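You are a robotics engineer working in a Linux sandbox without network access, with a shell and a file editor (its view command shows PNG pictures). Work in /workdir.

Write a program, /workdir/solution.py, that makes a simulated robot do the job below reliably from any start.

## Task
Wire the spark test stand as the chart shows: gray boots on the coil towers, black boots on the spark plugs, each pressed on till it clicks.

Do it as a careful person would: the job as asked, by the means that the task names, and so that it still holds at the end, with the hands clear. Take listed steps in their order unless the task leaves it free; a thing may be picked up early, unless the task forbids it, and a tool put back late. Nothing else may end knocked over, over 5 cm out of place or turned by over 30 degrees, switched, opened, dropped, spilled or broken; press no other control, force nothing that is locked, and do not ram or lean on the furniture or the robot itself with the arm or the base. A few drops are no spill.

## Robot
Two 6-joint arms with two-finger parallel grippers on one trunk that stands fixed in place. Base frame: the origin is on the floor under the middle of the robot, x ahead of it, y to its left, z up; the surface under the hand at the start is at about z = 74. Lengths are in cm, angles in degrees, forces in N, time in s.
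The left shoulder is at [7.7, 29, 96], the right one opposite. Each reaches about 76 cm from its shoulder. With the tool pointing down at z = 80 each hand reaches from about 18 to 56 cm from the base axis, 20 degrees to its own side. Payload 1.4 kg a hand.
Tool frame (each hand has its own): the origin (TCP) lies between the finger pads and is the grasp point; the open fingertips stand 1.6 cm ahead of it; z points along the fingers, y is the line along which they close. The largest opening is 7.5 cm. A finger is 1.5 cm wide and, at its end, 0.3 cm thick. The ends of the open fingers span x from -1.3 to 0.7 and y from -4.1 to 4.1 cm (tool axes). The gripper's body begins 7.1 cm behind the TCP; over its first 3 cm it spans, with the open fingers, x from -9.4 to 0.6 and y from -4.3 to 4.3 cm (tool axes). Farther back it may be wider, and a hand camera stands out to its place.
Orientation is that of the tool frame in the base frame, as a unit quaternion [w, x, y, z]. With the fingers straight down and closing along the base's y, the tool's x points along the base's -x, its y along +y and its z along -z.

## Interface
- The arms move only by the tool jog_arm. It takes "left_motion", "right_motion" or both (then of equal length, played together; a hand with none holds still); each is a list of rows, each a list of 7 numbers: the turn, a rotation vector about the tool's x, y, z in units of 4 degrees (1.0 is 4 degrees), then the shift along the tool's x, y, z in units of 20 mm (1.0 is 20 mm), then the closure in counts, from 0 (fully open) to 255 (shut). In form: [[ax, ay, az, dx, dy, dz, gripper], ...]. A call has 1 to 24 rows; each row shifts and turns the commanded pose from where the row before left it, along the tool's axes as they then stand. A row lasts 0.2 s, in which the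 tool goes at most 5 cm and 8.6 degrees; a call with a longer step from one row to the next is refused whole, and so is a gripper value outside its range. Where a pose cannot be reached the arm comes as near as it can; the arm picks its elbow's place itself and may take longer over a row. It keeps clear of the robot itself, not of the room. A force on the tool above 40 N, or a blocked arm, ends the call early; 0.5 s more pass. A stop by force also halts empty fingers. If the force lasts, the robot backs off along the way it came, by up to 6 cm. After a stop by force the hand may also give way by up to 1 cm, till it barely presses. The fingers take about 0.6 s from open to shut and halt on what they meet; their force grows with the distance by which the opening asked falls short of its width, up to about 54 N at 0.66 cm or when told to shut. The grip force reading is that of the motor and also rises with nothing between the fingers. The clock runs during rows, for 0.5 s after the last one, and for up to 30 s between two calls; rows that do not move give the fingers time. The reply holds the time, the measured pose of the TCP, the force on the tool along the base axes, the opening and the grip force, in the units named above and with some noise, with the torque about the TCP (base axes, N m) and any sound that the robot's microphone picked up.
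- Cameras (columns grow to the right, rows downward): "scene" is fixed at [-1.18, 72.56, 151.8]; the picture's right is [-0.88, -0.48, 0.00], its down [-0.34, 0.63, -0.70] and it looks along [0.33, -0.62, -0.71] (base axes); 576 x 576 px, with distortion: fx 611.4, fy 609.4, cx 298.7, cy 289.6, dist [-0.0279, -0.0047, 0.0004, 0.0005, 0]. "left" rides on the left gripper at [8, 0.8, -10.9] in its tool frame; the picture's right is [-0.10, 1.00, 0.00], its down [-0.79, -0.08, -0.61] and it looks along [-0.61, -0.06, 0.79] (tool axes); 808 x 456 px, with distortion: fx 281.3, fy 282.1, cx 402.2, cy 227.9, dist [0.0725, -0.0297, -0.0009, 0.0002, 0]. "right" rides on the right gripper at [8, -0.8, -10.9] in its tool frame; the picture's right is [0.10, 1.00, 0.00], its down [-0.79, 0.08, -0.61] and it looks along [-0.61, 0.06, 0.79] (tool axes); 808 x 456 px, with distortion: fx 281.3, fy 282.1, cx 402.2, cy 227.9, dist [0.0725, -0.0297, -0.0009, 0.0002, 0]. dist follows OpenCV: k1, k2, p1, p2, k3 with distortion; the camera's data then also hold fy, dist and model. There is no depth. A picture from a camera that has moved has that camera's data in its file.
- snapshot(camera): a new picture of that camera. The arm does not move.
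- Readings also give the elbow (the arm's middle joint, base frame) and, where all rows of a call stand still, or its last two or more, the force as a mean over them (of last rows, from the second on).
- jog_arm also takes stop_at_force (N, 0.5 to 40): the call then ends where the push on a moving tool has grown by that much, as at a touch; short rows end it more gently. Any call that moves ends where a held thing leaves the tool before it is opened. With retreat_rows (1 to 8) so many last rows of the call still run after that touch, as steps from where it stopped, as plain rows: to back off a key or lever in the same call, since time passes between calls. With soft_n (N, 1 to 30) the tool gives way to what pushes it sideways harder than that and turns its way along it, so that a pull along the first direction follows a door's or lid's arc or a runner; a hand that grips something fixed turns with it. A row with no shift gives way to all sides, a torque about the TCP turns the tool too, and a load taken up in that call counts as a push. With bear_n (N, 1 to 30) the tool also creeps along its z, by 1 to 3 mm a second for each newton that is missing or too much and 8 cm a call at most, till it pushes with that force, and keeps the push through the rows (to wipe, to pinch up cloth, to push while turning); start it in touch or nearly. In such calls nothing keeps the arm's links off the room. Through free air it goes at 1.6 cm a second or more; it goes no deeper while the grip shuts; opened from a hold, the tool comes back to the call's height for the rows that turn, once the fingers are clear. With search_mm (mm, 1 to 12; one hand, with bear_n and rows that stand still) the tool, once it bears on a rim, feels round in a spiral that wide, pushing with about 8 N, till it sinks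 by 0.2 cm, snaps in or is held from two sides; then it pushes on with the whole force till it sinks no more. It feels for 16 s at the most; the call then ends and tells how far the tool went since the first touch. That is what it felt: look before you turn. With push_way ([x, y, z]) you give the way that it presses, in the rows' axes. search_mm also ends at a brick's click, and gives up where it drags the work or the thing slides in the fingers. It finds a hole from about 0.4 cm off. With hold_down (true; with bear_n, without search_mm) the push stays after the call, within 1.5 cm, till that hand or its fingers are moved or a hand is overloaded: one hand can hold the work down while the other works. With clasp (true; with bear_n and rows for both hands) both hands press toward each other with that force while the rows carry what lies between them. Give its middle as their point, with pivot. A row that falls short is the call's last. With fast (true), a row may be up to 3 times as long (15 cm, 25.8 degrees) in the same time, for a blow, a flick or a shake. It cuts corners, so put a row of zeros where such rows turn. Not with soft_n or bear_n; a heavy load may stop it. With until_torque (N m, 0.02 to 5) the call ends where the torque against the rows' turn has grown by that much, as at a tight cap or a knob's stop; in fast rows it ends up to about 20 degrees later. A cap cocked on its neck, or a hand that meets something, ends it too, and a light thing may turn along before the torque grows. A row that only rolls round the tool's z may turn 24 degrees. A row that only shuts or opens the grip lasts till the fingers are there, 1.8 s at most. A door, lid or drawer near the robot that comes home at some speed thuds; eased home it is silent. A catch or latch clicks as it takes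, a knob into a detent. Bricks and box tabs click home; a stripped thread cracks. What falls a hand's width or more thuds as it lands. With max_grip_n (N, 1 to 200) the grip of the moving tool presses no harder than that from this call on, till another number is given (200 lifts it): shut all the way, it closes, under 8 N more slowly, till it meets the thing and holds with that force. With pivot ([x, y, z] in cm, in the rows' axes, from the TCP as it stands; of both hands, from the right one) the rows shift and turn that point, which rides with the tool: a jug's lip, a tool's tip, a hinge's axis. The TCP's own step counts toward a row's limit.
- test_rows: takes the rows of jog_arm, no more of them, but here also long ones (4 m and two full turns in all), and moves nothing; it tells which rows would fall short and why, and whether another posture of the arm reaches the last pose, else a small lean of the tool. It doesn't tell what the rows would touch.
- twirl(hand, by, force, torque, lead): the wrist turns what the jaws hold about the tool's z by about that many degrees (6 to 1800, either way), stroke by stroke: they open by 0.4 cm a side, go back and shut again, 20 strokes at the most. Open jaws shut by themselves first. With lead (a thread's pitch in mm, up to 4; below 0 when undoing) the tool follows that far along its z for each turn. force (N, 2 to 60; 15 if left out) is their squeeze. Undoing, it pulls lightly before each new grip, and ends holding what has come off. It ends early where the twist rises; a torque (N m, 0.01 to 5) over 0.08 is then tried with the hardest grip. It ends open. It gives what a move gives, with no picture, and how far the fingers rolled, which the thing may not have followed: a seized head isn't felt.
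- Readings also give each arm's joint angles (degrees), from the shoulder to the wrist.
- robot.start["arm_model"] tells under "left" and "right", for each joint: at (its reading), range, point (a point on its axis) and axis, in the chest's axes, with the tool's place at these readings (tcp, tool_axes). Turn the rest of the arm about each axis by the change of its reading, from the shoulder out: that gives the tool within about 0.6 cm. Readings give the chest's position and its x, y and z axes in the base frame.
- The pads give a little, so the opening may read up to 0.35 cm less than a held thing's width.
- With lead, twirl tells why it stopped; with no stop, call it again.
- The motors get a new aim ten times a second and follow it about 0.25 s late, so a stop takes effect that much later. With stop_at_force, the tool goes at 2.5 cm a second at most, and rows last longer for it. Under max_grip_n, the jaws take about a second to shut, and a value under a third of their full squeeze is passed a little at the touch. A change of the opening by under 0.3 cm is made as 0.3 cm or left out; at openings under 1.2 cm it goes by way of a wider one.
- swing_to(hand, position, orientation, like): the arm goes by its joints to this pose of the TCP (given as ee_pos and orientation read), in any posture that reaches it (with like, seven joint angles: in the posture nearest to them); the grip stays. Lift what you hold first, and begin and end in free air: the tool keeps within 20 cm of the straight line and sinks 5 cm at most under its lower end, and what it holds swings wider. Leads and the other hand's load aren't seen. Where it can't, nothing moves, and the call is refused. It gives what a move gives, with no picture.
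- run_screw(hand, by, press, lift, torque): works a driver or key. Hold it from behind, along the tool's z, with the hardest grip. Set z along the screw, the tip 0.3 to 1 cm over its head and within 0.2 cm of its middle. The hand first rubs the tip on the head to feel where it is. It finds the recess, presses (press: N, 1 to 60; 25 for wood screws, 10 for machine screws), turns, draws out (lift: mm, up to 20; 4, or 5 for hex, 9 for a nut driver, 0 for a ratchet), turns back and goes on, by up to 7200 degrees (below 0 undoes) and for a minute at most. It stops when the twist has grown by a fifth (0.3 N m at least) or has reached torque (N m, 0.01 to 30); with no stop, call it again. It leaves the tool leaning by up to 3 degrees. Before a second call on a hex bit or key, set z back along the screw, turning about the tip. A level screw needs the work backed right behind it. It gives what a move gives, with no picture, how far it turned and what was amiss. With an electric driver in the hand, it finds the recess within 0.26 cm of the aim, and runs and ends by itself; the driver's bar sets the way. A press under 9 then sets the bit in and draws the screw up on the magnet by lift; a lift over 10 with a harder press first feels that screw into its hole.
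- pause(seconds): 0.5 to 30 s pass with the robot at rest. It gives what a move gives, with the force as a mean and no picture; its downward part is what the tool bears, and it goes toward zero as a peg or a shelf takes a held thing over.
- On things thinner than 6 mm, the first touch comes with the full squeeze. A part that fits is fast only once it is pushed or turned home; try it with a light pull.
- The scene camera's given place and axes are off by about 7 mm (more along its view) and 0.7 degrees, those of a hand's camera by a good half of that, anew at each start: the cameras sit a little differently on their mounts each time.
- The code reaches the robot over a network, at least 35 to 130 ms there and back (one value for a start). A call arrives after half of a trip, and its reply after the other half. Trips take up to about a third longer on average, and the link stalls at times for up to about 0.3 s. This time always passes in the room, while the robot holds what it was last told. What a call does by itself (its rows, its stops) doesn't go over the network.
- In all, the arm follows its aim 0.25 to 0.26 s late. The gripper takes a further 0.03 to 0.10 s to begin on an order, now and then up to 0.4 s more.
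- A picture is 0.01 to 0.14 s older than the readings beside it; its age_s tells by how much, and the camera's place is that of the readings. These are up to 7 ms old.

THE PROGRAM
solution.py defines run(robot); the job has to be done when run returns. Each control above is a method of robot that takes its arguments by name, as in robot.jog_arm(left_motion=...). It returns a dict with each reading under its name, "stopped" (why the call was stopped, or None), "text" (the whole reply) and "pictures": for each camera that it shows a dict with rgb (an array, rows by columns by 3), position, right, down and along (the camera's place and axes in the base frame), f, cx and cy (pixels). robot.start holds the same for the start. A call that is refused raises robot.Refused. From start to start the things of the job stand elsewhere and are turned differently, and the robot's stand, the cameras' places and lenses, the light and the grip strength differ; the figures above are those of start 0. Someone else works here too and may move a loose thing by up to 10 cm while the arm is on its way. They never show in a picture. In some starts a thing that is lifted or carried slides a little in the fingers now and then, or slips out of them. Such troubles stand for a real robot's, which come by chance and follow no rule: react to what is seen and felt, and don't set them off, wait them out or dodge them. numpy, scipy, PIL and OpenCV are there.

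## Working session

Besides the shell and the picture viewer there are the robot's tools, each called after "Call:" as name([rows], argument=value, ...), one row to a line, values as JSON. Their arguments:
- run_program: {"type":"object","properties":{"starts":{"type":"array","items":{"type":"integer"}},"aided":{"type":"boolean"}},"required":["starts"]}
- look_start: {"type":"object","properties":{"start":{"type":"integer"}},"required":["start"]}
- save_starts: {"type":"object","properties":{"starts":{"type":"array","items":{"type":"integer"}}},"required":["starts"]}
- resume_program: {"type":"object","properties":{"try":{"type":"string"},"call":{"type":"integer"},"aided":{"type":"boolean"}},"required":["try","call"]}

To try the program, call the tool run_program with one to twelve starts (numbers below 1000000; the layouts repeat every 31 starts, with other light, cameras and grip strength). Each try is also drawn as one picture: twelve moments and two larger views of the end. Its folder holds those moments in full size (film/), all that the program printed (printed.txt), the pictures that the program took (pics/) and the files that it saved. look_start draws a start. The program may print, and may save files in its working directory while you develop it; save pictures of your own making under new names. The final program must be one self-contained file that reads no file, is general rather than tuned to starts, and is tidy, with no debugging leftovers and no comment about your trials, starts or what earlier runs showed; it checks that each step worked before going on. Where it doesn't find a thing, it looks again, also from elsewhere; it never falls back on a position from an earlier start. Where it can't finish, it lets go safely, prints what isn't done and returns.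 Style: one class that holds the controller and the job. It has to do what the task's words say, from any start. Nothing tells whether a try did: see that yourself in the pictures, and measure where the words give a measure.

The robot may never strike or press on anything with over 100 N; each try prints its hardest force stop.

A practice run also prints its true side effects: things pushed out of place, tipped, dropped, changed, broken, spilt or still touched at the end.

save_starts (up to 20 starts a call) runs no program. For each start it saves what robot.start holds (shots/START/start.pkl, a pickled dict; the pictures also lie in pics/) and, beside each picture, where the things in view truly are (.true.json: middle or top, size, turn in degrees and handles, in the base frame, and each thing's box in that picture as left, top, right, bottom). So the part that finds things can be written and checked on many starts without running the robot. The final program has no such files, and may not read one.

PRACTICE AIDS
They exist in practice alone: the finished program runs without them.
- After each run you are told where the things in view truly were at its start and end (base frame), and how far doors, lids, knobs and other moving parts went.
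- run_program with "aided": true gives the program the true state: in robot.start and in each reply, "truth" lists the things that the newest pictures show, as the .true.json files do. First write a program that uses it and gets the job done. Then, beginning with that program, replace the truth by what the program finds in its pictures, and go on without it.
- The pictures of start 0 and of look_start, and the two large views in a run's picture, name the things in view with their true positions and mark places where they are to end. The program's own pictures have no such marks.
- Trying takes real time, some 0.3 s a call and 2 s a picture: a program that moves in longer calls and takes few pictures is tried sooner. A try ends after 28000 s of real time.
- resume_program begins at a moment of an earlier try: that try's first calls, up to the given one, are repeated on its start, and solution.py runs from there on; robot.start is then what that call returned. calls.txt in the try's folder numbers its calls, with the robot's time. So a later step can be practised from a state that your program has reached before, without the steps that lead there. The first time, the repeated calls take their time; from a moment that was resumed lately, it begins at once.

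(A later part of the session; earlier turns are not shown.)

```bash
cd /workdir; cat src/h_space.py; cat dev/wrap.py dev/xd.py mk.sh dev/lg.py dev/two.py
```

```text
# --------------------------------------------------------------- clearance
# Obstacles are balls (x, y, z, radius) in the stand's frame.

HEIGHTS = np.array([-1.4, 0.0, 1.4, 3.3, 4.5, 5.2, 6.0, 10.2, 10.3])  # above the TCP
FRONTS = np.array([0.75, 2.0, 3.15, 4.85, 6.3, 8.1, 9.7, 9.8, 7.6])  # how far the hand reaches ahead there
THICKNESS = np.array([0.25, 0.5, 0.75, 1.55, 2.1, 2.4, 2.45, 2.45, 1.5])
CAMERA_BOX = np.array([8.85, 0.8, -12.0]) + np.array(list(itertools.product((-1.25, 1.25), repeat=3))) @ np.array(
    [[-0.79, -0.08, -0.61], [-0.1, 1.0, 0.0], [-0.61, -0.06, 0.79]])
PLATFORM = np.array([[-20.0, -42.0, 81.0], [16.0, 42.0, 86.0]])


def row_of_balls(start, end, radius):
    count = int(np.linalg.norm(np.subtract(end, start)) / 0.8) + 2
    return np.c_[np.linspace(start, end, count), np.full(count, radius)]


def stand_balls():
    rows = [((x, -15.4, z), (x, 15.4, z), 0.35) for x, z in ((2.77, 5.25), (2.77, 2.5), (6.37, 5.25))]
    rows += [((x, -16.5, z), (x, 16.5, z), 0.5) for x in (10.95, 11.95) for z in (9.3, 11.3)]
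    rows += [((0.0, -19.2, 0.3), (0.0, 19.2, 0.3), 0.3)]
    for side in (1, -1):
        rows += [((0, side * y, 0.3), (12.6, side * y, 0.3), 0.3) for y in (17.5, 19.2)]
        rows += [((2.77, side * 15.4, z), (6.37, side * 15.4, z), 0.35) for z in (2.5, 5.25)]
        rows += [((11.45, side * 15, 1), (11.45, side * 15, 8.8), 1.15)]
        rows += [((x, side * 18.1, 0.4), (x, side * 18.1, 0.5), 0.75) for x in (1.1, 11.3)]
    for y in COLUMNS:
        rows += [((0.55, y, TOWER_Z), (2, y, TOWER_Z), 0.62), ((6.2, y, PLUG_Z), (6.3, y, PLUG_Z), 0.3),
                 ((6.9, y, PLUG_Z), (8, y, PLUG_Z), 0.47), ((8.7, y, PLUG_Z), (10, y, PLUG_Z), 0.7)]
    chart = [(28 + z / 2, y, z, 2) for y in range(-24, 25, 3) for z in range(1, 26, 3)]  # as near as it may stand
    return np.vstack([row_of_balls(*row) for row in rows] + chart)


def boot_balls(boot, cable=3.0):
    """Balls that fill a boot and a piece of its cable."""
    stations = np.r_[np.arange(-cable, 0, 0.7), np.linspace(0.3, length_of(boot.kind) - 0.7, 6)]
    return np.c_[along(boot, stations), np.interp(stations, *PROFILE[boot.kind].T, left=CABLE)]


def cable_balls(view, boot):
    """Balls for the cables that the view shows on the table around a boot."""
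    spots = at_height(view, np.argwhere(view.red & ~view.hidden)[:, ::-1], CABLE)
    spots = np.unique(np.rint(3 * spots[np.linalg.norm(spots - along(boot, 2.5), axis=1) < 4]), axis=0) / 3
    return np.c_[spots[:, :2], np.tile([0.5, 0.12], (len(spots), 1))]


def ball_clearance(poses, gap, balls):
    """For each tool pose, about how far the hand stays from the nearest ball."""
    middle = poses[:, :3, 3].mean(axis=0)
    balls = balls[np.linalg.norm(balls[:, :3] - middle, axis=1) < 19 + np.abs(poses[:, :3, 3] - middle).max()]
    if not len(balls):
        return np.full(len(poses), 9.0)
    local = ((balls[None, :, :3] - poses[:, None, :3, 3]) @ poses[:, :3, :3]).astype(np.float32)
    back, aside, height = local[..., 0], np.abs(local[..., 1]), -local[..., 2]
    outer = np.maximum(gap / 2 + np.interp(height, HEIGHTS, THICKNESS), 4.3 * (height > 6.7) * (height < 10.3))
    hand = np.maximum.reduce([0.72 * (-back - np.interp(height, HEIGHTS, FRONTS)), back - FINGER_BACK, aside - outer,
                              HEIGHTS[0] - height, np.minimum(gap / 2 - aside, 6.7 - height)])
    camera = np.maximum.reduce([np.abs(back - 5.3) - 5.3, aside - 2.2, np.abs(height - 12) - 2])
    return (np.minimum(hand, camera) - balls[:, 3]).min(axis=1)


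def hand_corners(poses, hand, gap):
    """The hand's outermost corners at each tool pose, the camera's first."""
    corners = np.vstack([CAMERA_BOX * [1, HANDS[hand], 1], finger_corners(gap, 1).reshape(-1, 3),
                         finger_corners(gap, -1).reshape(-1, 3),
                         list(itertools.product((-9.8, 0.7), (-4.3, 4.3), (-7.1, -10.1))), [(4, 0, -10), (2, 0, -14), (-1, 0, -19)]])
    return corners @ np.swapaxes(poses[:, :3, :3], 1, 2) + poses[:, None, :3, 3]


def platform_clearance(corners):
    """For each set of corners in the base frame, its distance from the robot's own platform."""
    return np.maximum(PLATFORM[0] - corners, corners - PLATFORM[1]).max(axis=2).min(axis=1)


def shortfall(values, wanted):
    return np.maximum(1 - values / wanted, 0) ** 2


# ------------------------------------------------------------------- grips

OPENING = {"gray": 3.2, "black": 2.9, "cable": 2.1}
STATION = {"gray": 2.7, "black": 3.3}  # where the pads best hold a boot
SEATED = {"gray": 1.75, "black": 2.2}  # how deep a post goes into a boot that has clicked
LEANS = np.radians([0, 7, -7, 14, -14, 22, -22, 32, -32])
ROLLS = frame(about(0, LEANS))


def grip_choices(kind, either_way):
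    """Tool poses in a boot's frame, and how much each is disliked."""
    yaw, pitch, shift, depth = np.array(list(itertools.product(
        (0, 180)[:1 + either_way], (-10, -4, 1, 5, 9, 13, 17, 22, 27, 32, 38, 45),
        (-0.6, -0.3, 0, 0.3 if kind == "gray" else -0.9), (0.7, 1.0)))).T
    axes = attitude(yaw, pitch)
    pads = np.stack([np.full_like(depth, -0.2), 0 * depth, depth], axis=1)
    origins = (STATION[kind] + shift)[:, None] * X - (axes @ pads[:, :, None])[..., 0]
    return frame(axes, origins), yaw / 400 + 0.1 * ((pitch - 17) / 20) ** 2 + 0.4 * shift ** 2 + 1.2 * (depth - 0.7) ** 2


def pinch_choices(lead):
    """Tool poses that pinch a lead's cable near its bend, the points pinched, and how much each is disliked."""
    node, yaw, pitch, lean = np.array(list(itertools.product(
        range(11, 40), (0, 180), (0, 12, 24, 36), (0, 10, -10, 20, -20)))).T
    ways = unit(lead.points[node + 2] - lead.points[node - 2])
    axes = attitude(np.degrees(np.arctan2(ways[:, 1], ways[:, 0])) + yaw, pitch, lean)
    dislike = ((node - 25) / 16) ** 2 + (pitch / 70) ** 2 + (lean / 30) ** 2 + 2 * ways[:, 2] ** 4
    return frame(axes, lead.points[node] - 0.3 * axes[..., 2]), node, dislike


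def off_table(poses, gap, height):
    """Tool poses, each raised as far as it takes to keep the fingertips at a height."""
    tips = np.vstack([finger_corners(gap, side)[0] for side in (1, -1)])
    lowest = (poses[..., 2, :3] @ tips.T).min(axis=-1) + poses[..., 2, 3]
    return frame(origin=np.multiply.outer(np.maximum(height - lowest, 0), Z)) @ poses


def boot_pose(middle, heading):
    """The pose of a level boot, from where its middle is."""
    return frame(about(2, heading), middle) @ frame(origin=-2.1 * X)


def side_of(post):
    return 1 if tip_of(post)[1] > 0 else -1


def kind_of(post):
    return "gray" if post in TOWERS else "black"


def tip_of(post):
    if post in TOWERS:
        return np.array([0, COLUMNS[TOWERS.index(post)], TOWER_Z])
    return np.array([PLUG_X, COLUMNS[PLUGS.index(post)], PLUG_Z])


def boot_on(post, depth, spread=(3, 2, 0.3, 0.1, 0.15)):
    return boot_at(kind_of(post), tip_of(post) + (depth - length_of(kind_of(post))) * X, X, spread)


def levelled(boot):
    """A boot's pose, rolled so that its y is level."""
    return frame(np.column_stack([boot.pose[:3, 0], *across(boot.pose[:3, 0])]), boot.pose[:3, 3])


def lifted(poses, lean_axes, height):
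    return frame(poses[..., :3, :3], poses[..., :3, 3] + height * lean_axes[..., :3, 2])


def gripped(boot):
    """A boot in the tool's frame, as the fingers centre it between them."""
    return boot_at(boot.kind, boot.pose[:3, 3] * [1, 0, 1], unit(boot.pose[:3, 0] * [1, 0, 1]), np.ones(5))


# ================= development wrapper
import pickle, time, os, traceback
np.set_printoptions(precision=2, suppress=True, linewidth=220, legacy='1.25')
DEG = np.repeat([57.3, 1], 3)
def W(*a):
    with open('log.txt', 'a') as f: print(*a, file=f)
class Counting:
    def __init__(s, r): s.r = r; s.n = 0; s.start = r.start; s.Refused = r.Refused; s.pic = None
    def jog_arm(s, **k):
        s.n += 1; r = s.r.jog_arm(**k)
        x = [l for l in r['text'].split('\n') if not l.startswith(('t:', 'left_', 'right_', 'chest')) and 'joints allow' not in l and not l.startswith('stops so far')]
        if x or r['stopped']: W('      !! call', s.n, r['stopped'], x)
        return r
    def swing_to(s, **k):
        s.n += 1; W('      !! swing', s.n); return s.r.swing_to(**k)
    def snapshot(s, **k):
        s.n += 1; r = s.r.snapshot(**k); s.pic = r['pictures'][k['camera']]; s.truth = r.get('truth'); return r
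def bdesc(b):
    a = b.pose[:3, 0]
    return f"{b.kind[0]}{along(b, length_of(b.kind) / 2)} yaw{np.degrees(np.arctan2(a[1], a[0])):.0f} up{np.degrees(np.arcsin(a[2])):.0f} m{getattr(b, 'merit', 0):.2f}"
def pdesc(T):
    R = T[:3, :3] @ DOWN; e = Rotation.from_matrix(R).as_euler('ZXY', degrees=True)
    return f"{T[:3, 3]} y{e[0]:.0f} l{e[1]:.0f} p{-e[2]:.0f}"
FITS = []
_fit = fit_boot
def fit_boot(view, boot):
    f = _fit(view, boot); FITS.append((view.pose, boot, f)); return f
class Dev(SparkStandWirer):
    shot = 0; pending = None; quiet = False; op = -1
    def flush(s):
        if s.pending:
            d = s.pending; d['fits'] = FITS[-3:] if len(FITS) <= 3 else []; d['loose'] = s.loose if len(FITS) > 3 else []
            pickle.dump(d, open(f"v{d['n']:03d}.pkl", 'wb'))
        FITS.clear(); s.pending = None
    def look(s, view=None, gap=None, place=True):
        s.flush(); before = s.tool(); t = time.time()
        v = super().look(view, gap, place); s.shot += 1; v.share = getattr(v, 'share', -1)
        p = dict(s.robot.pic); p['rgb'] = cv2.imencode('.jpg', p['rgb'], [1, 97])[1]
        s.pending = dict(n=s.shot, pic=p, pose=v.pose.copy(), hand=s.hand, mount=s.mount[s.hand], gap=s.gap(), depths=dict(s.depths), held=s.held, expected=before @ s.mount[s.hand], truth=getattr(s.robot, "truth", None), errors=s.errors.copy(), share=v.share)
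        W(f"    look {s.shot} c{s.robot.n} {s.hand[0]} share {v.share:.2f} at {pdesc(s.tool())} corr {(s.tool() - before)[:3, 3]} {np.degrees(turn_of(s.tool()[:3, :3] @ before[:3, :3].T))} gap {s.gap()} cpu {time.time() - t:.1f}")
        return v
    def drive(s, stops, *a, **k):
        ok = super().drive(stops, *a, **k); s.drives = getattr(s, 'drives', 0) + 1
        if s.quiet is not False:
            h = s.hand; R = s.tool()[:3, :3] @ s.held.pose[:3, 0]
            W(f"      c{s.robot.n} mouth {s.mouth(s.quiet)} ax {np.degrees(R[1:])} F {s.reply[h + '_force']} lag {(s.aim[h] - s.reading(h))[:3, 3]} gap {s.gap()}")
        elif getattr(s, 'goal', None) is not None: s.tr.append(str((s.tool() - s.goal)[:3, 3]))
        return ok
    def reach(s, goal, *a, **k):
        s.goal, s.tr = goal, []; r = super().reach(goal, *a, **k); s.goal = None
        W(f"    reach c{s.robot.n} {pdesc(goal)} {' '.join(s.tr)} F {s.reply[s.hand + '_force']}"); return r
    def travel(s, goal, *a, **k):
        super().travel(goal, *a, **k); W(f"    travel c{s.robot.n} t{s.reply['t']:.0f} {s.hand[0]} {pdesc(goal)} err {(s.tool() - goal)[:3, 3]} q {np.degrees(s.joints()).round()}")
    def slide(s, post, rolled, depth, most):
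        W('    slide', post, round(depth, 2)); s.quiet = post
        try: return super().slide(post, rolled, depth, most)
        finally: s.quiet = False
    def plan(s, boot, *a, **k):
        t = time.time(); p = super().plan(boot, *a, **k)
        W(f"    plan {bdesc(boot)} -> {p.hand} cost {p.cost:.2f} grip {pdesc(p.roll @ p.grip)} cpu {time.time() - t:.1f}"); return p
    def survey(s, *a):
        t = time.time(); v = super().survey(*a); W('    loose', '; '.join(map(bdesc, s.loose))); s.views = v; return v
    def find_lead(s, post):
        l = super().find_lead(post); s.flush()
        pickle.dump(dict(best=l, lying=s.lying, loose=s.loose, shots=list(range(s.shot - len(s.views) + 1, s.shot + 1))), open(f'leads{s.shot:03d}.pkl', 'wb')); s.views = None
        W(f"    # LEAD look {s.shot} {bdesc(l.boots.get('gray') or l.boots['black'])} wing {'gray' in l.boots and wing_of(l)} ends {len(l.boots)} others {len(s.lying)}"); return l
    def find_black(s, lead):
        b = super().find_black(lead); s.views = None; W(f"    # BLACK look {s.shot} {bdesc(b)}"); return b
    def lay_down(s, *a):
        W('    # LAY', a[0], a[2:]); super().lay_down(*a)
    def plan_pinch(s, lead):
        p = super().plan_pinch(lead); W(f"    # PINCHPLAN cost {p.cost:.2f} {pdesc(p.pose)}"); return p
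    def pinch(s, lead, plan):
        W(f"    # PINCH look {s.shot + 1}"); return super().pinch(lead, plan)
    def inspect(s):
        s.flush(); s.op += 1; W(f'== op {s.op} inspect look {s.shot + 1}')
        b = super().inspect(); W('    # INSPECT', ' '.join(f"{k}:{v[0]:.2f}/{v[1]:.2f}" for k, v in sorted(b.items()))); return b
    def follow(s, stops):
        try: super().follow(stops)
        finally:
            if s.held: W(f"    follow c{s.robot.n} {pdesc(s.tool())} F {s.reply[s.hand + '_force']} gap {s.gap()}")
    def open_to(s, gap):
        if gap == 0 and FITS: W('    boot', bdesc(FITS[-1][2]), s.versus(FITS[-1][2]))
        super().open_to(gap)
        if gap == 0: W('    squeeze gap', s.gap(), s.reply[s.hand + '_gripper_force'])
    def see_on(s, post):
        try: return super().see_on(post)
        finally: W('    seen', post, bdesc(FITS[-1][2]), 'mouth', along(FITS[-1][2], length_of(kind_of(post))) - tip_of(post))
    def note(s, text):
        W('    # NOTE', f'c{s.robot.n} look {s.shot}', text); print(s.op, text); s.notes = getattr(s, 'notes', 0) + 1
        if s.notes >= 5: raise KeyboardInterrupt
    def versus(s, b):
        T = s.robot.truth
        if not T: return ''
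        T = [t for t in (T['things'] if isinstance(T, dict) else T) if t['name'] == b.kind + ' boot']
        if not T: return ''
        b = carried(stand_pose(s.errors), b); c = along(b, length_of(b.kind) / 2); t = min(T, key=lambda t: np.linalg.norm(c - t['centre']))
        return f"| est-true {c - t['centre']} up {np.degrees(np.arcsin(b.pose[2, 0])):.1f} tilt {t.get('tilt')}"
    def check_held(s):
        old = s.held; super().check_held(); g = s.grip_now(); s.pending['held'] = s.held; s.pending['held0'] = old
        W(f"    held {'COVERED' if old is s.held else 'moved'} {np.linalg.norm(along(old, 4.5) - along(s.held, 4.5)):.2f} grip {pdesc(g)} mouth {apply(s.tool(), along(s.held, length_of(s.held.kind)))} {s.versus(carried(s.tool(), s.held))}")
    def wire(s, lead, posts):
        s.flush(); s.views = None
        pickle.dump({k: v for k, v in s.__dict__.items() if k not in ('robot', 'reply')} | dict(calls=s.robot.n), open(f'ck{s.op + 1:02d}.pkl', 'wb'))
        super().wire(lead, posts)
    def move(s, lead, post):
        s.flush(); s.op += 1
        W(f"== op {s.op} {lead}->{post} c{s.robot.n} t{s.reply['t']:.0f} real {time.time() - s.t0:.0f}")
        if s.op >= STOP: raise KeyboardInterrupt
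        super().move(lead, post)
def run(robot):
    r = Counting(robot)
    try:
        if RESUME:
            d = Dev.__new__(Dev); d.__dict__.update(pickle.load(open(RESUME, 'rb'))); d.robot, d.reply, r.n = r, robot.start, d.calls
            if 'left_ee_pos' not in d.reply: d.reply = robot.pause(seconds=0.5); r.n += 1
            d.t0 = time.time(); d.work()
        else:
            d = Dev(r); d.t0 = time.time(); d.run()
    except KeyboardInterrupt: pass
    except Exception:
        W(traceback.format_exc()); print(traceback.format_exc().split('\n')[-2])
    d.flush(); W('== end', d.reply['t'], time.time() - d.t0); print('op', getattr(d, 'op', None), 't', d.reply['t'], 'real', round(time.time() - d.t0), {k: round(float(v), 1) for k, v in d.depths.items()})
class Dev(Dev):
    def all_leads(s, side):
        s.use("left" if side > 0 else "right")
        views = s.survey([([x, y * side, 0], h * side, 28) for x, y, h in SIDE_VIEWS])
        L = traced_leads(views, [b for b in s.loose if b.merit > 0.55]); s.flush()
        pickle.dump(dict(best=None, lying=L, loose=s.loose, shots=list(range(s.shot - 3, s.shot + 1))), open(f'leads{s.shot:03d}.pkl', 'wb'))
        return L
    def run(s):
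        s.calibrate_hands()
        for side, post in ((1, 'B'), (-1, 'G')):
            s.op += 1; W(f'== op {s.op} side {side} look {s.shot + 1}')
            L = s.all_leads(side)
            B = [s.bother(l, post) for l in L]; U = [max(beneath(l, o) for o in L) for l in L]; Wg = ['gray' in l.boots and wing_of(l) * side for l in L]
            for l, b, u, w in zip(L, B, U, Wg): W(f"    # lead {bdesc(l.boots.get('gray') or l.boots['black'])} bother {b:.1f} under {u:.1f} wing {w} apex {l.points[25]}")
            k = int(np.argmax([min(b, 6) - 6 * (u > 0.2) + 7 * (w == -1) for b, u, w in zip(B, U, Wg)])); lead = L[k]; s.lying = [l for l in L if l is not lead]
            if B[k] < 1.2 and Wg[k] != -1: continue
            try:
                if Wg[k] == -1 and s.bother(lead, None) < 2:
                    s.pick_up(lead.boots['gray'], None); s.lay_down(side, s.grip_now(), (0, -9 * side), 1.05 * side)
                else:
                    s.lay_down(side, s.pinch(lead, s.plan_pinch(lead)), (-8, 0))
            except RuntimeError as e:
                s.note(str(e)); s.let_go()
            for l in s.all_leads(side): W(f"    # after {bdesc(l.boots.get('gray') or l.boots['black'])} wing {'gray' in l.boots and wing_of(l) * side} apex {l.points[25]}")
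#!/bin/bash
# [EXP=file] mk.sh STOP [RESUME]
cd /workdir; cat src/*.py dev/wrap.py $EXP > solution.py; echo "STOP = ${1:-99}; RESUME = '${2}'" >> solution.py; python -c "import ast;ast.parse(open('solution.py').read())"
# lg.py run start ops [kinds]   kinds: letters l(ook) t(ravel) r(each) p(lan) h(eld) b(oot) s(lide) S(slide in full) o(loose) q(squeeze)
import sys,re
def ids(a): return [k for x in a.split(',') for k in (range(int(x.split('-')[0]),int(x.split('-')[-1])+1))]
run,start,ops=int(sys.argv[1]),sys.argv[2],ids(sys.argv[3]); K=sys.argv[4] if len(sys.argv)>4 else 'hbsv'
op=-1; sl=[]
def sq(l): return re.sub(r'\[ ','[',re.sub(r' +',' ',l.strip())).replace('. ',' ').replace(' ]',']')
def flush():
    if sl and 's' in K: print('    ',' '.join(sl))
    sl.clear()
for l in open(f'/workdir/runs/{run:03d}_start{start}/log.txt'):
    m=re.match(r'== op (\d+)',l)
    if m: flush(); op=int(m[1])
    if op not in ops: continue
    if re.search(r"None \['stops so far[^']*'\]", l): continue
    w=l.split()
    if not w: continue
    if re.match(r'c\d+$',w[0]):
        if 'S' in K: print(sq(l))
        m=re.search(r'mouth \[(.*?)\].*F \[(.*?)\]',l); x=[float(v) for v in m[1].split()]; F=[float(v) for v in m[2].split(',')]
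        sl.append(f'{x[0]:.2f}/{-F[0]:.0f}'+(f'({x[1]:.1f},{x[2]:.1f})' if max(abs(x[1]),abs(x[2]))>0.2 else '')); continue
    key={'look':'l','travel':'t','reach':'r','plan':'p','held':'h','boot':'b','slide':'s','loose':'o','squeeze':'q','seen':'v','follow':'f'}.get(w[0])
    if w[0]=='!!' and 'snap' in l: sl.append('SNAP'); continue
    flush()
    if key=='s':
        if 's' in K: sl.append(sq(l))
    elif key is None:
        if not l.startswith(('  File','    ','Traceback')) or w[0] in('!!','#'): print(sq(l)[:200])
    elif key in K: print('  ',sq(l)[:330 if key=='o' else 170])
flush()
# two.py mode cols run:start:n ...
from vv import *
mode=sys.argv[1]; ims=[]; lab=[]
for a in sys.argv[3:]:
    run,s,ns=a.split(':')
    for n in ids(ns):
        v,d=loadv(run,s,n); sc={'z':2.2,'f':1,'m':1.3,'s':.66}[mode]; im=bgr(v,sc,.7)
        if mode in 'fm':
            try: dots(im,project(v,clear_edges(v,stand_model(),v.hidden|v.red)[0]),sc,(0,255,255),0)
            except Exception: pass
        for b in d['loose']: draw_boot(im,v,b,sc)
        for pose,b0,b in d['fits'][-1:]:
            v.pose=pose; draw_boot(im,v,b,sc,False)
        if d['held'] is not None:
            v.pose=d['mount']; h=d['held']; dots(im,np.vstack([rim_pixels(v,h,0,CABLE),rim_pixels(v,h,*PROFILE[h.kind][-1])]),sc,(0,255,0),1)
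        if mode=='z': im=im[int(70*sc):int(270*sc),int(335*sc):int(470*sc)]
        if mode=='m': im=im[0:int(300*sc),int(230*sc):int(575*sc)]
        ims.append(im); lab.append(f'{s}:{n}')
show(ims,int(sys.argv[2]),1,lab)
```

```bash
cd /workdir; for s in 0 1 3; do echo "##### $s"; python dev/lg.py 22 $s 0-1 fqrt; done
```

```text
##### 0
== op 0 side 1 look 5
   travel c11 t20 r [-15.25 -59.24 26.96] y-56 l-1 p-3 err [-0.02 -0.03 0.07] q [-58 5 92 80 90 -0.]
   travel c13 t26 l [-4.53 25.42 15.23] y-90 l0 p-0 err [-0.07 -0.04 -0.1] q [1 2 123 57 92 -88.]
   travel c15 t32 l [15.47 25.42 15.23] y-90 l0 p-0 err [-0.02 -0.12 0.06] q [1 47 59 77 92 -88.]
   travel c17 t37 l [13.47 39.42 15.23] y-90 l0 p-0 err [-0.07 -0.34 0.13] q [-16 47 59 77 92 -105.]
   travel c19 t43 l [-4.62 39.27 15.23] y-75 l0 p-0 err [0.08 -0.26 -0.11] q [-26 11 113 59 92 -100.]
# lead g[-6.54 16.43 0.97] yaw-102 up-1 m1.04 bother 0.1 under 0.0 wing 1 apex [-1 32.78 0.48]
# lead g[18.71 12.83 0.94] yaw-69 up-2 m1.02 bother 0.1 under 0.0 wing 1 apex [16.67 30.29 0.32]
# lead g[9.27 23.06 0.92] yaw-60 up0 m1.04 bother 0.2 under 1.0 wing 1 apex [3.61 39.52 0.07]
# lead g[-7.27 28.94 0.99] yaw-113 up0 m1.03 bother 6.3 under 0.0 wing 1 apex [-0.47 45.19 0.36]
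# PINCHPLAN cost 0.47 [-1.73 44.22 1.66] y45 l0 p-0
# PINCH look 9
   travel c22 t56 l [-1.73 44.22 5.66] y45 l0 p-0 err [-0.07 -0.09 0.23] q [-38 41 92 50 92 7.]
   reach c24 [-1.51 44.01 2.46] y45 l0 p-0 [0 -0.13 0.07] F [-0.5, 0.4, 1.7]
   squeeze gap 0.59 53.6
   follow c27 [-1.78 43.77 5.3] y45 l0 p-0 F [0.0, 1.0, -0.6] gap 0.59
# LAY 1 ((-8, 0),)
   follow c28 [-8.28 37.6 22.75] y48 l0 p0 F [2.4, 1.2, 0.7] gap 0.59
   travel c28 t64 l [-8.25 37.67 22.85] y48 l0 p0 err [-0.03 -0.07 -0.1] q [-37 11 95 76 93 12.]
   follow c29 [-8.36 45.34 2.17] y49 l0 p-0 F [-1.8, -1.5, 1.0] gap 0.59
   reach c31 [-8.34 45.45 4.61] y48 l0 p0 [-0.04 -0.05 -0.22] F [0.1, -0.7, -1.5]
   reach c32 [-8.37 45.39 7.4] y48 l0 p-0 [-0.1 -0.19 -0.08] F [-0.6, 0.1, -1.4]
!! call 33 None ['heard: thud, thud']
   travel c34 t76 l [-4.53 25.42 15.23] y-90 l0 p-0 err [0.1 -0.1 -0.02] q [1 3 123 58 92 -88.]
   travel c36 t82 l [15.47 25.42 15.23] y-90 l0 p-0 err [-0.03 -0.1 0.02] q [1 47 59 77 92 -88.]
   travel c38 t86 l [13.47 39.42 15.23] y-90 l0 p-0 err [0.07 -0.26 -0.22] q [-16 47 59 77 92 -105.]
   travel c40 t91 l [-4.62 39.27 15.23] y-75 l0 p-0 err [0.1 0.01 -0.12] q [-26 12 112 59 92 -101.]
# after g[-6.57 16.44 0.97] yaw-102 up-1 m1.03 wing 1 apex [-0.4 32.69 0.32]
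# after g[18.83 12.79 1.05] yaw-69 up1 m1.02 wing 1 apex [16.69 30.16 0]
# after g[9.16 23.15 1.15] yaw-62 up-0 m0.99 wing 1 apex [3.5 39.61 0.52]
== op 1 side -1 look 14
   travel c42 t100 l [-16.32 44.11 27.05] y57 l-2 p6 err [0.04 -0.04 -0.09] q [-58 5 92 80 90 -0.]
   travel c44 t106 r [-5.09 -25.65 15.6] y90 l0 p-0 err [-0.07 0.01 -0.04] q [37 6 116 52 89 -51.]
   travel c46 t110 r [14.91 -25.65 15.6] y90 l0 p-0 err [0.08 0.06 0.17] q [22 45 58 70 89 -66.]
   travel c48 t114 r [12.91 -39.65 15.6] y90 l0 p-0 err [-0.18 -0.26 -0.05] q [4 32 81 62 89 -84.]
   travel c50 t120 r [-5.09 -39.65 15.6] y90 l0 p-0 err [-0.06 -0.1 0.15] q [8 -6 128 52 89 -80.]
# lead g[10.4 -22.32 1.06] yaw68 up4 m1.04 bother 0.1 under 0.0 wing 1 apex [6.1 -38.89 0.41]
# lead g[20.01 -22.18 0.87] yaw90 up-0 m1.04 bother 0.1 under 0.0 wing 1 apex [21.79 -39.01 -0.64]
# lead g[-1.59 -29.03 0.92] yaw102 up4 m1.04 bother 0.3 under 0.0 wing -1 apex [0.16 -46.02 0.26]
# lead g[-7.96 -24.78 0.89] yaw53 up-2 m1.04 bother 0.4 under 0.9 wing 1 apex [-18.9 -38.28 -1.11]
   travel c52 t129 r [-1.43 -29.81 6.84] y102 l0 p13 err [0.07 -0.12 0.07] q [19 13 129 30 76 -81.]
   reach c54 [-1.62 -29.61 4.2] y101 l0 p10 [0.03 0.04 0.01] F [-3.1, -2.1, -0.2]
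   reach c56 [-1.45 -29.5 1.99] y101 l0 p11 [0.01 -0.02 -0.02] F [0.7, -1.3, 1.2]
   squeeze gap 1.24 53.3
   follow c59 [-1.4 -29.95 5.9] y101 l0 p11 F [-1.0, -0.1, -2.3] gap 1.24
# LAY -1 ((0, 9), -1.05)
   follow c60 [8.46 -28.94 23.52] y71 l-60 p4 F [-0.5, -0.7, 1.5] gap 1.24
   travel c60 t139 r [8.51 -29.04 23.5] y70 l-60 p5 err [-0.05 0.1 0.02] q [36 -2 131 -2 131 -54.]
   follow c61 [-0.02 -25.97 2.97] y71 l-60 p4 F [0.3, -0.8, 1.7] gap 1.24
   reach c63 [-1.87 -25.51 4.71] y70 l-62 p4 [-0 -0.15 -0.16] F [1.5, 2.0, -2.4]
   reach c64 [-1.88 -25.66 7.55] y71 l-62 p4 [-0.11 -0.07 -0.02] F [1.1, 1.0, -1.7]
   travel c65 t150 r [-5.09 -25.65 15.6] y90 l0 p-0 err [0.06 -0.03 0.1] q [37 6 117 52 89 -51.]
   travel c67 t155 r [14.91 -25.65 15.6] y90 l0 p-0 err [0.17 -0.08 0.01] q [21 45 59 70 89 -67.]
   travel c69 t158 r [12.91 -39.65 15.6] y90 l0 p-0 err [-0.16 0.13 -0.15] q [4 31 82 61 89 -83.]
   travel c71 t164 r [-5.09 -39.65 15.6] y90 l0 p-0 err [-0.05 0.08 0.07] q [8 -7 129 52 89 -79.]
# after g[-7.98 -24.62 0.8] yaw53 up-2 m1.04 wing 1 apex [-16.63 -39.57 0.31]
# after g[10.56 -22.35 0.9] yaw68 up0 m1.04 wing 1 apex [5.38 -38.31 -0.32]
# after g[20.08 -22.24 0.96] yaw90 up1 m1.04 wing 1 apex [22.38 -38.95 -0.48]
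# after g[3.46 -26.53 0.85] yaw77 up1 m0.94 wing -1 apex [-2.17 -42.2 0.27]
== end 164.1 274.8306143283844
##### 1
== op 0 side 1 look 5
   travel c11 t19 r [-20.85 -46.48 27.04] y-58 l0 p3 err [-0.01 0.02 -0.09] q [-58 5 92 80 90 -0.]
   travel c13 t25 l [-5.23 25.85 15.74] y-90 l0 p-0 err [0.08 -0.03 0.14] q [26 16 105 60 90 -64.]
   travel c15 t30 l [10.74 25.85 14.89] y-90 l15 p-0 err [-0.03 0.21 0.09] q [19 36 79 51 94 -72.]
   travel c17 t35 l [13.04 40.13 15.74] y-105 l0 p-0 err [-0.17 0.13 -0.11] q [-0 49 54 78 90 -105.]
   travel c19 t41 l [-5.23 39.85 15.74] y-90 l0 p-0 err [-0.12 0.06 -0.06] q [1 10 113 58 90 -90.]
# lead g[17.42 12.87 0.79] yaw-115 up1 m0.99 bother 54.6 under 0.0 wing 1 apex [25.29 26.69 0.39]
# lead g[-6.63 19.6 0.95] yaw-98 up-1 m1.03 bother 0.1 under 0.0 wing 1 apex [-1.91 36.28 0.25]
# lead g[1.69 27.54 0.94] yaw-101 up1 m1.04 bother 0.1 under 0.0 wing 1 apex [7.27 43.97 0.31]
# lead g[15.6 19.53 0.99] yaw-78 up-0 m1.01 bother 1.3 under 1.0 wing 1 apex [13.99 36.6 0.17]
# PINCHPLAN cost 0.83 [22.22 26.89 2.02] y27 l-10 p24
# PINCH look 9
   travel c22 t53 l [22.22 26.89 6.02] y27 l-10 p24 err [0.08 0.02 0.4] q [8 67 42 46 96 36.]
   reach c25 [22.22 26.89 2.82] y27 l-10 p24 [0.06 0.12 0.29] [-0.06 0.04 -0.17] F [3.3, -0.5, -0.5]
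   squeeze gap 0.61 53.2
   follow c28 [21.96 27.09 5.37] y27 l-10 p24 F [10.3, -2.1, -0.6] gap 0.61
# LAY 1 ((-8, 0),)
   follow c29 [-10.08 45.47 22.79] y48 l-9 p24 F [2.5, 0.9, 0.9] gap 0.61
   travel c29 t64 l [-10.03 45.54 22.86] y48 l-9 p24 err [-0.04 -0.07 -0.07] q [-24 -15 121 49 92 26.]
   follow c30 [-10.12 53.66 2.16] y48 l-9 p24 F [-0.4, 0.1, 2.2] gap 0.61
   reach c32 [-11.06 53.1 4.41] y48 l-9 p24 [0.08 -0.08 -0.08] F [1.9, 1.3, -2.2]
   reach c33 [-10.98 53.02 7.34] y48 l-9 p24 [-0.01 0.07 0.03] F [0.1, -1.3, -2.2]
   travel c35 t76 l [-5.23 25.85 15.74] y-90 l0 p-0 err [0.15 0.05 -0.15] q [25 16 105 59 90 -65.]
   travel c37 t80 l [10.74 25.85 14.89] y-90 l15 p-0 err [0 0.03 -0.1] q [19 37 79 51 95 -72.]
   travel c39 t84 l [13.04 40.13 15.74] y-105 l0 p-0 err [0.09 -0.05 0.05] q [0 50 52 79 90 -105.]
   travel c41 t90 l [-5.23 39.85 15.74] y-90 l0 p-0 err [-0.03 0.19 -0.04] q [1 10 113 58 90 -90.]
# after g[15.58 19.66 0.92] yaw-77 up1 m1.03 wing 1 apex [14.35 36.47 -0.1]
# after g[-6.84 19.6 0.82] yaw-99 up0 m1.04 wing 1 apex [-1.59 36.13 0.48]
# after g[1.71 27.6 0.83] yaw-101 up-0 m1.04 wing 1 apex [7.12 43.86 0.28]
# after g[-13.77 41.27 1.57] yaw-120 up4 m1.00 wing 1 apex [-5.43 54.53 0.37]
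== op 1 side -1 look 14
   travel c44 t101 l [-21.36 58.41 26.95] y58 l0 p4 err [-0.05 -0.04 -0.09] q [-58 5 92 80 90 0.]
   travel c46 t108 r [-4.66 -26.08 16.64] y90 l0 p-0 err [-0.02 0.02 0.02] q [4 10 111 60 90 -85.]
   travel c48 t112 r [11.06 -26.08 15.9] y90 l-15 p-0 err [0.12 0 0.17] q [3 31 85 50 91 -86.]
   travel c50 t116 r [9.06 -40.08 15.9] y90 l-15 p-0 err [0.04 -0.06 0.07] q [-16 30 86 50 86 -105.]
   travel c52 t120 r [-4.66 -40.08 16.64] y90 l0 p-0 err [0.11 0.15 0.09] q [-21 14 105 61 90 -110.]
# lead g[15.38 -14.23 0.99] yaw114 up3 m1.03 bother 42.6 under 0.0 wing 1 apex [16.73 -30.15 0.29]
# lead g[-8.13 -22.03 1.22] yaw119 up1 m1.04 bother 0.3 under 0.0 wing 1 apex [-0.57 -36.89 0.32]
# lead g[0.74 -29.42 1] yaw107 up-2 m1.00 bother 0.3 under 0.0 wing 1 apex [7.55 -44.95 0.35]
# lead g[21.13 -26.87 1] yaw125 up2 m1.04 bother 18.7 under 0.0 wing 1 apex [31.99 -40.27 0.07]
# PINCHPLAN cost 0.67 [15.1 -26.79 1.66] y-108 l0 p-0
# PINCH look 18
   travel c56 t136 r [15.1 -26.79 5.66] y-108 l0 p-0 err [-0.2 0.07 0] q [-8 59 58 63 90 100.]
   reach c59 [15 -26.76 2.46] y-108 l0 p-0 [-0.11 0.01 0.17] [0.1 0.01 -0.05] F [-4.2, 1.3, 0.4]
   squeeze gap 0.59 52.5
   follow c62 [14.86 -26.65 5.18] y-108 l-1 p-0 F [0.6, -1.2, -1.8] gap 0.59
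# LAY -1 ((-8, 0),)
   follow c63 [-8.84 -39.29 22.58] y-107 l-1 p0 F [2.4, -1.6, 0.7] gap 0.59
   travel c63 t146 r [-8.79 -39.48 22.79] y-106 l-1 p-0 err [-0.05 0.19 -0.2] q [-38 11 96 75 91 69.]
   follow c64 [-8.86 -47.48 1.81] y-107 l-1 p-0 F [-2.8, 5.3, 2.6] gap 0.57
   reach c66 [-8.82 -47.45 4.35] y-107 l-1 p-0 [-0.04 0.11 -0.14] F [0.3, 0.3, -1.6]
   reach c67 [-8.85 -47.33 7.21] y-106 l-1 p-0 [0.02 0.03 -0.19] F [0.8, -0.2, -1.4]
   travel c69 t161 r [-4.66 -26.08 16.64] y90 l0 p-0 err [0.03 -0.1 -0.09] q [4 10 110 60 91 -85.]
   travel c71 t164 r [11.06 -26.08 15.9] y90 l-15 p-0 err [-0.14 0 -0.2] q [3 31 86 49 91 -86.]
   travel c73 t168 r [9.06 -40.08 15.9] y90 l-15 p-0 err [0.05 -0.01 0.06] q [-16 30 87 49 87 -105.]
   travel c75 t173 r [-4.66 -40.08 16.64] y90 l0 p-0 err [-0.12 0.15 -0.07] q [-21 14 106 60 90 -110.]
# after g[0.71 -29.42 1.06] yaw108 up1 m1.04 wing 1 apex [7.92 -44.84 -0.45]
# after g[21.05 -26.99 0.96] yaw125 up3 m1.04 wing 1 apex [33.68 -39.13 -1.14]
# after b[-4.64 -19.53 0.84] yaw119 up-1 m1.04 wing False apex [2.91 -36.15 0.09]
# after g[-8.25 -21.99 1.13] yaw119 up3 m1.04 wing -1 apex [-3.86 -38.58 1.03]
# after b[-6.17 -31.66 1.12] yaw47 up5 m1.04 wing False apex [-12.55 -47.65 0.75]
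# after g[-1.26 -36.79 1.31] yaw31 up7 m1.04 wing 1 apex [-8.34 -49.13 3.21]
== end 172.7 257.4214596748352
##### 3
== op 0 side 1 look 5
   travel c11 t20 r [-10.56 -40.57 27] y-60 l3 p1 err [0.02 -0.01 -0.03] q [-58 5 92 80 90 -0.]
   travel c13 t27 l [-4.61 26.05 16.01] y-90 l0 p-0 err [-0.05 -0.04 -0.05] q [47 3 120 54 91 -47.]
   travel c15 t32 l [15.39 26.05 16.01] y-90 l0 p-0 err [0.28 0.08 0.07] q [27 38 70 67 91 -66.]
   travel c17 t36 l [13.39 40.05 16.01] y-90 l0 p-0 err [-0.23 -0.02 0.14] q [10 23 93 60 92 -84.]
   travel c19 t42 l [-4.61 40.05 16.01] y-90 l0 p-0 err [-0.03 0.13 0.08] q [17 -14 135 56 92 -77.]
# lead g[-6.76 13.06 0.89] yaw-85 up0 m1.04 bother 0.0 under 0.9 wing 1 apex [-4.95 30.3 -0]
# lead g[-12.99 23.75 0.9] yaw-103 up1 m1.04 bother 17.2 under 0.0 wing 1 apex [-6.49 39.66 0.01]
# lead g[18.4 19.24 0.95] yaw-108 up4 m1.04 bother 0.3 under 0.5 wing 1 apex [24.99 35.25 0.16]
# lead g[17.83 30.38 0.73] yaw-89 up-2 m0.91 bother 0.0 under 0.0 wing 1 apex [20.43 47.31 -0.79]
# PINCHPLAN cost 0.58 [-4.55 36.71 1.66] y-94 l0 p-0
# PINCH look 9
   travel c22 t52 l [-4.55 36.71 5.66] y-94 l0 p-0 err [0.03 0.07 0.17] q [26 3 147 26 92 -72.]
   reach c24 [-4.75 36.73 2.46] y-94 l0 p-0 [-0.01 0.14 0.13] F [0.2, 0.3, 2.1]
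!! call 25 stopped in row 2 (left hand): the force on the tool passed its limit at 40 N (the readings are from after the stop); the commanded pose is now the measured one ['stopped in row 2 (left hand
   squeeze gap 0.57 57.1
   follow c27 [-5.14 36.96 5.43] y-94 l-0 p-0 F [2.2, -0.8, -2.4] gap 0.56
# LAY 1 ((-8, 0),)
   follow c28 [5.24 33.1 23.02] y-79 l-0 p-0 F [0.0, -0.7, -0.3] gap 0.56
   travel c28 t61 l [5.14 33.21 22.95] y-79 l-0 p-0 err [0.1 -0.11 0.07] q [24 11 94 72 92 -59.]
   follow c29 [5.17 41.2 2.53] y-79 l-0 p-0 F [1.0, -0.3, 2.2] gap 0.56
   reach c31 [5.15 41.31 5.02] y-79 l-0 p0 [-0.06 0.23 0.06] F [2.9, -0.1, -1.8]
   reach c32 [5.08 41.54 8.08] y-79 l-0 p-0 [-0 0.03 -0.15] F [2.5, -0.7, -1.0]
!! swing 34
   travel c34 t71 l [-4.61 26.05 16.01] y-90 l0 p-0 err [-0.01 -0.06 -0.06] q [47 3 120 54 91 -47.]
   travel c36 t76 l [15.39 26.05 16.01] y-90 l0 p-0 err [0.06 -0.08 0.2] q [28 38 70 68 91 -66.]
   travel c38 t79 l [13.39 40.05 16.01] y-90 l0 p-0 err [-0.3 0.19 0.06] q [9 23 93 60 91 -84.]
   travel c40 t84 l [-4.61 40.05 16.01] y-90 l0 p-0 err [-0.21 0.08 -0.27] q [17 -14 135 55 91 -77.]
# after g[-6.66 13.29 0.93] yaw-87 up0 m1.04 wing 1 apex [-4.32 30.48 0.11]
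# after g[18.31 19.3 1.03] yaw-108 up4 m1.04 wing 1 apex [26.06 35.15 -0.2]
# after g[11.15 27.65 0.95] yaw-83 up8 m1.04 wing -1 apex [6.09 44.07 0.5]
# after g[17.94 30.22 0.81] yaw-87 up2 m1.04 wing 1 apex [19.21 47.37 -0.34]
== op 1 side -1 look 14
   travel c43 t95 l [-10.23 62.1 26.89] y62 l-1 p-1 err [-0.05 -0.04 -0.19] q [-58 5 93 79 90 0.]
   travel c45 t102 r [-4.83 -25.78 15.39] y90 l0 p-0 err [-0.02 -0.06 -0.12] q [-6 -13 136 56 93 -97.]
   travel c47 t106 r [15.17 -25.78 15.39] y90 l0 p-0 err [0.2 0.04 -0.32] q [-2 30 87 62 93 -94.]
   travel c49 t110 r [13 -39.54 15.39] y75 l0 p-0 err [0.03 0.04 0.16] q [-21 35 78 66 93 -98.]
   travel c51 t116 r [-4.31 -36.95 15.3] y75 l0 p-10 err [0.11 0.06 -0.14] q [-25 -1 128 50 103 -102.]
# lead g[32.27 -18.93 0.09] yaw110 up4 m1.04 bother 115.6 under 0.0 wing 1 apex [38.69 -35.06 -0.88]
# lead g[-7.27 -31.16 0.89] yaw128 up1 m1.02 bother 37.7 under 0.0 wing 1 apex [5.43 -42.63 -0.13]
# lead g[17.72 -18.4 0.8] yaw91 up2 m0.99 bother 0.0 under 0.0 wing 1 apex [19.45 -35.05 -0.66]
# lead g[4.92 -24.18 0.87] yaw133 up-0 m0.90 bother 27.9 under 0.0 wing -1 apex [14.41 -38.21 0.93]
   travel c54 t129 r [4.04 -23.24 6.82] y-47 l0 p9 err [0.08 0.04 0.26] q [-9 17 125 30 99 36.]
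   reach c57 [4.09 -23.15 4.16] y-48 l0 p7 [0.09 0 0.12] [-0.02 -0 0.03] F [-0.6, 1.2, 1.2]
   reach c61 [4.07 -23.21 2.01] y-47 l0 p7 [-0.34 0.04 0.03] [-0.33 0.06 -0.01] [-0.32 0.13 -0.04] F [0.3, -0.5, 1.1]
# NOTE c62 look 20 the boot isn't where it was seen
   reach c63 [3.5 -23.04 4.31] y-47 l1 p7 [0.76 -0.08 -0.22] F [0.6, -0.4, -1.6]
   reach c64 [4.27 -23.12 7.09] y-47 l1 p8 [0.8 -0.11 -0.22] F [0.3, 0.1, -0.9]
   travel c66 t144 r [-4.83 -25.78 15.39] y90 l0 p-0 err [0.25 -0.05 -0.01] q [-5 -13 136 55 93 -97.]
   travel c68 t148 r [15.17 -25.78 15.39] y90 l0 p-0 err [0.22 -0.08 -0.06] q [-2 30 86 62 93 -94.]
   travel c70 t152 r [13 -39.54 15.39] y75 l0 p-0 err [0.1 -0.01 0.19] q [-21 35 78 66 93 -98.]
   travel c72 t158 r [-4.31 -36.95 15.3] y75 l0 p-10 err [0.15 0.06 -0.24] q [-25 -1 129 49 103 -102.]
# after g[-7.01 -31.29 1.2] yaw128 up0 m1.04 wing 1 apex [5.05 -43.23 0.37]
# after g[17.83 -18.21 0.9] yaw94 up3 m1.00 wing 1 apex [20.59 -35.19 -0.81]
# after g[32.23 -19.08 0.27] yaw109 up4 m1.04 wing 1 apex [38.82 -35.08 -0.91]
# after g[5.08 -24.14 0.9] yaw131 up1 m0.93 wing -1 apex [13.95 -38.44 1.07]
== end 158.1 245.60587453842163
```

```bash
cd /workdir; cat dev/bird.py; ls runs/022_start0 runs/022_start0/film | head -80
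```

```text
from vv import *
def bird(views,side,k=7,z=.5,xr=(32,-18),yr=(52,6)):
    xs,ys=np.arange(xr[0],xr[1],-1/k),side*np.arange(yr[0],yr[1],-1/k)[::side]; P=np.stack([*np.meshgrid(xs,ys,indexing='ij'),np.full((len(xs),len(ys)),z)],-1)
    out=np.zeros(P.shape,np.uint8); best=np.full(P.shape[:2],1e9)
    for v in views:
        px=project(v,P); d=np.linalg.norm(P-v.pose[:3,3],axis=-1); d[flagged(grown(v.hidden,3),px)]=1e9
        c=cv2.remap(bgr(v),px[...,0].astype(np.float32),px[...,1].astype(np.float32),cv2.INTER_LINEAR); u=d<best; out[u]=c[u]; best[u]=d[u]
    return out,lambda p:np.stack([(ys[0]-np.asarray(p)[...,1])*k,(xs[0]-np.asarray(p)[...,0])*k],-1)
def sides(run,s):
    L=[loadv(run,s,n) for n in range(5,13)]
    return {1:L[:4],-1:L[4:]}
if __name__=='__main__':
    ims=[];lab=[]
    for s in (0,2,7,9,12,16,18,21,25,26,27,30):
        for side,L in sides(19,s).items():
            ims.append(bird([v for v,d in L],side,5.6)[0]); lab.append(f'{s}'+'RL'[side>0]); print(s,side,[(round(d['share'],2)) for v,d in L],end=';')
    show(ims,6,1,lab)
runs/022_start0:
calls.txt
film
film.png
leads008.pkl
leads013.pkl
leads017.pkl
leads024.pkl
log.txt
pics
printed.txt
solution.py
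v001.pkl
v002.pkl
v003.pkl
v004.pkl
v005.pkl
v006.pkl
v007.pkl
v008.pkl
v009.pkl
v010.pkl
v011.pkl
v012.pkl
v013.pkl
v014.pkl
v015.pkl
v016.pkl
v017.pkl
v018.pkl
v019.pkl
v020.pkl
v021.pkl
v022.pkl
v023.pkl
v024.pkl

runs/022_start0/film:
00_0s.png
01_13s.png
02_26s.png
03_43s.png
04_56s.png
05_69s.png
06_82s.png
07_99s.png
08_114s.png
09_129s.png
10_150s.png
11_164s.png
```

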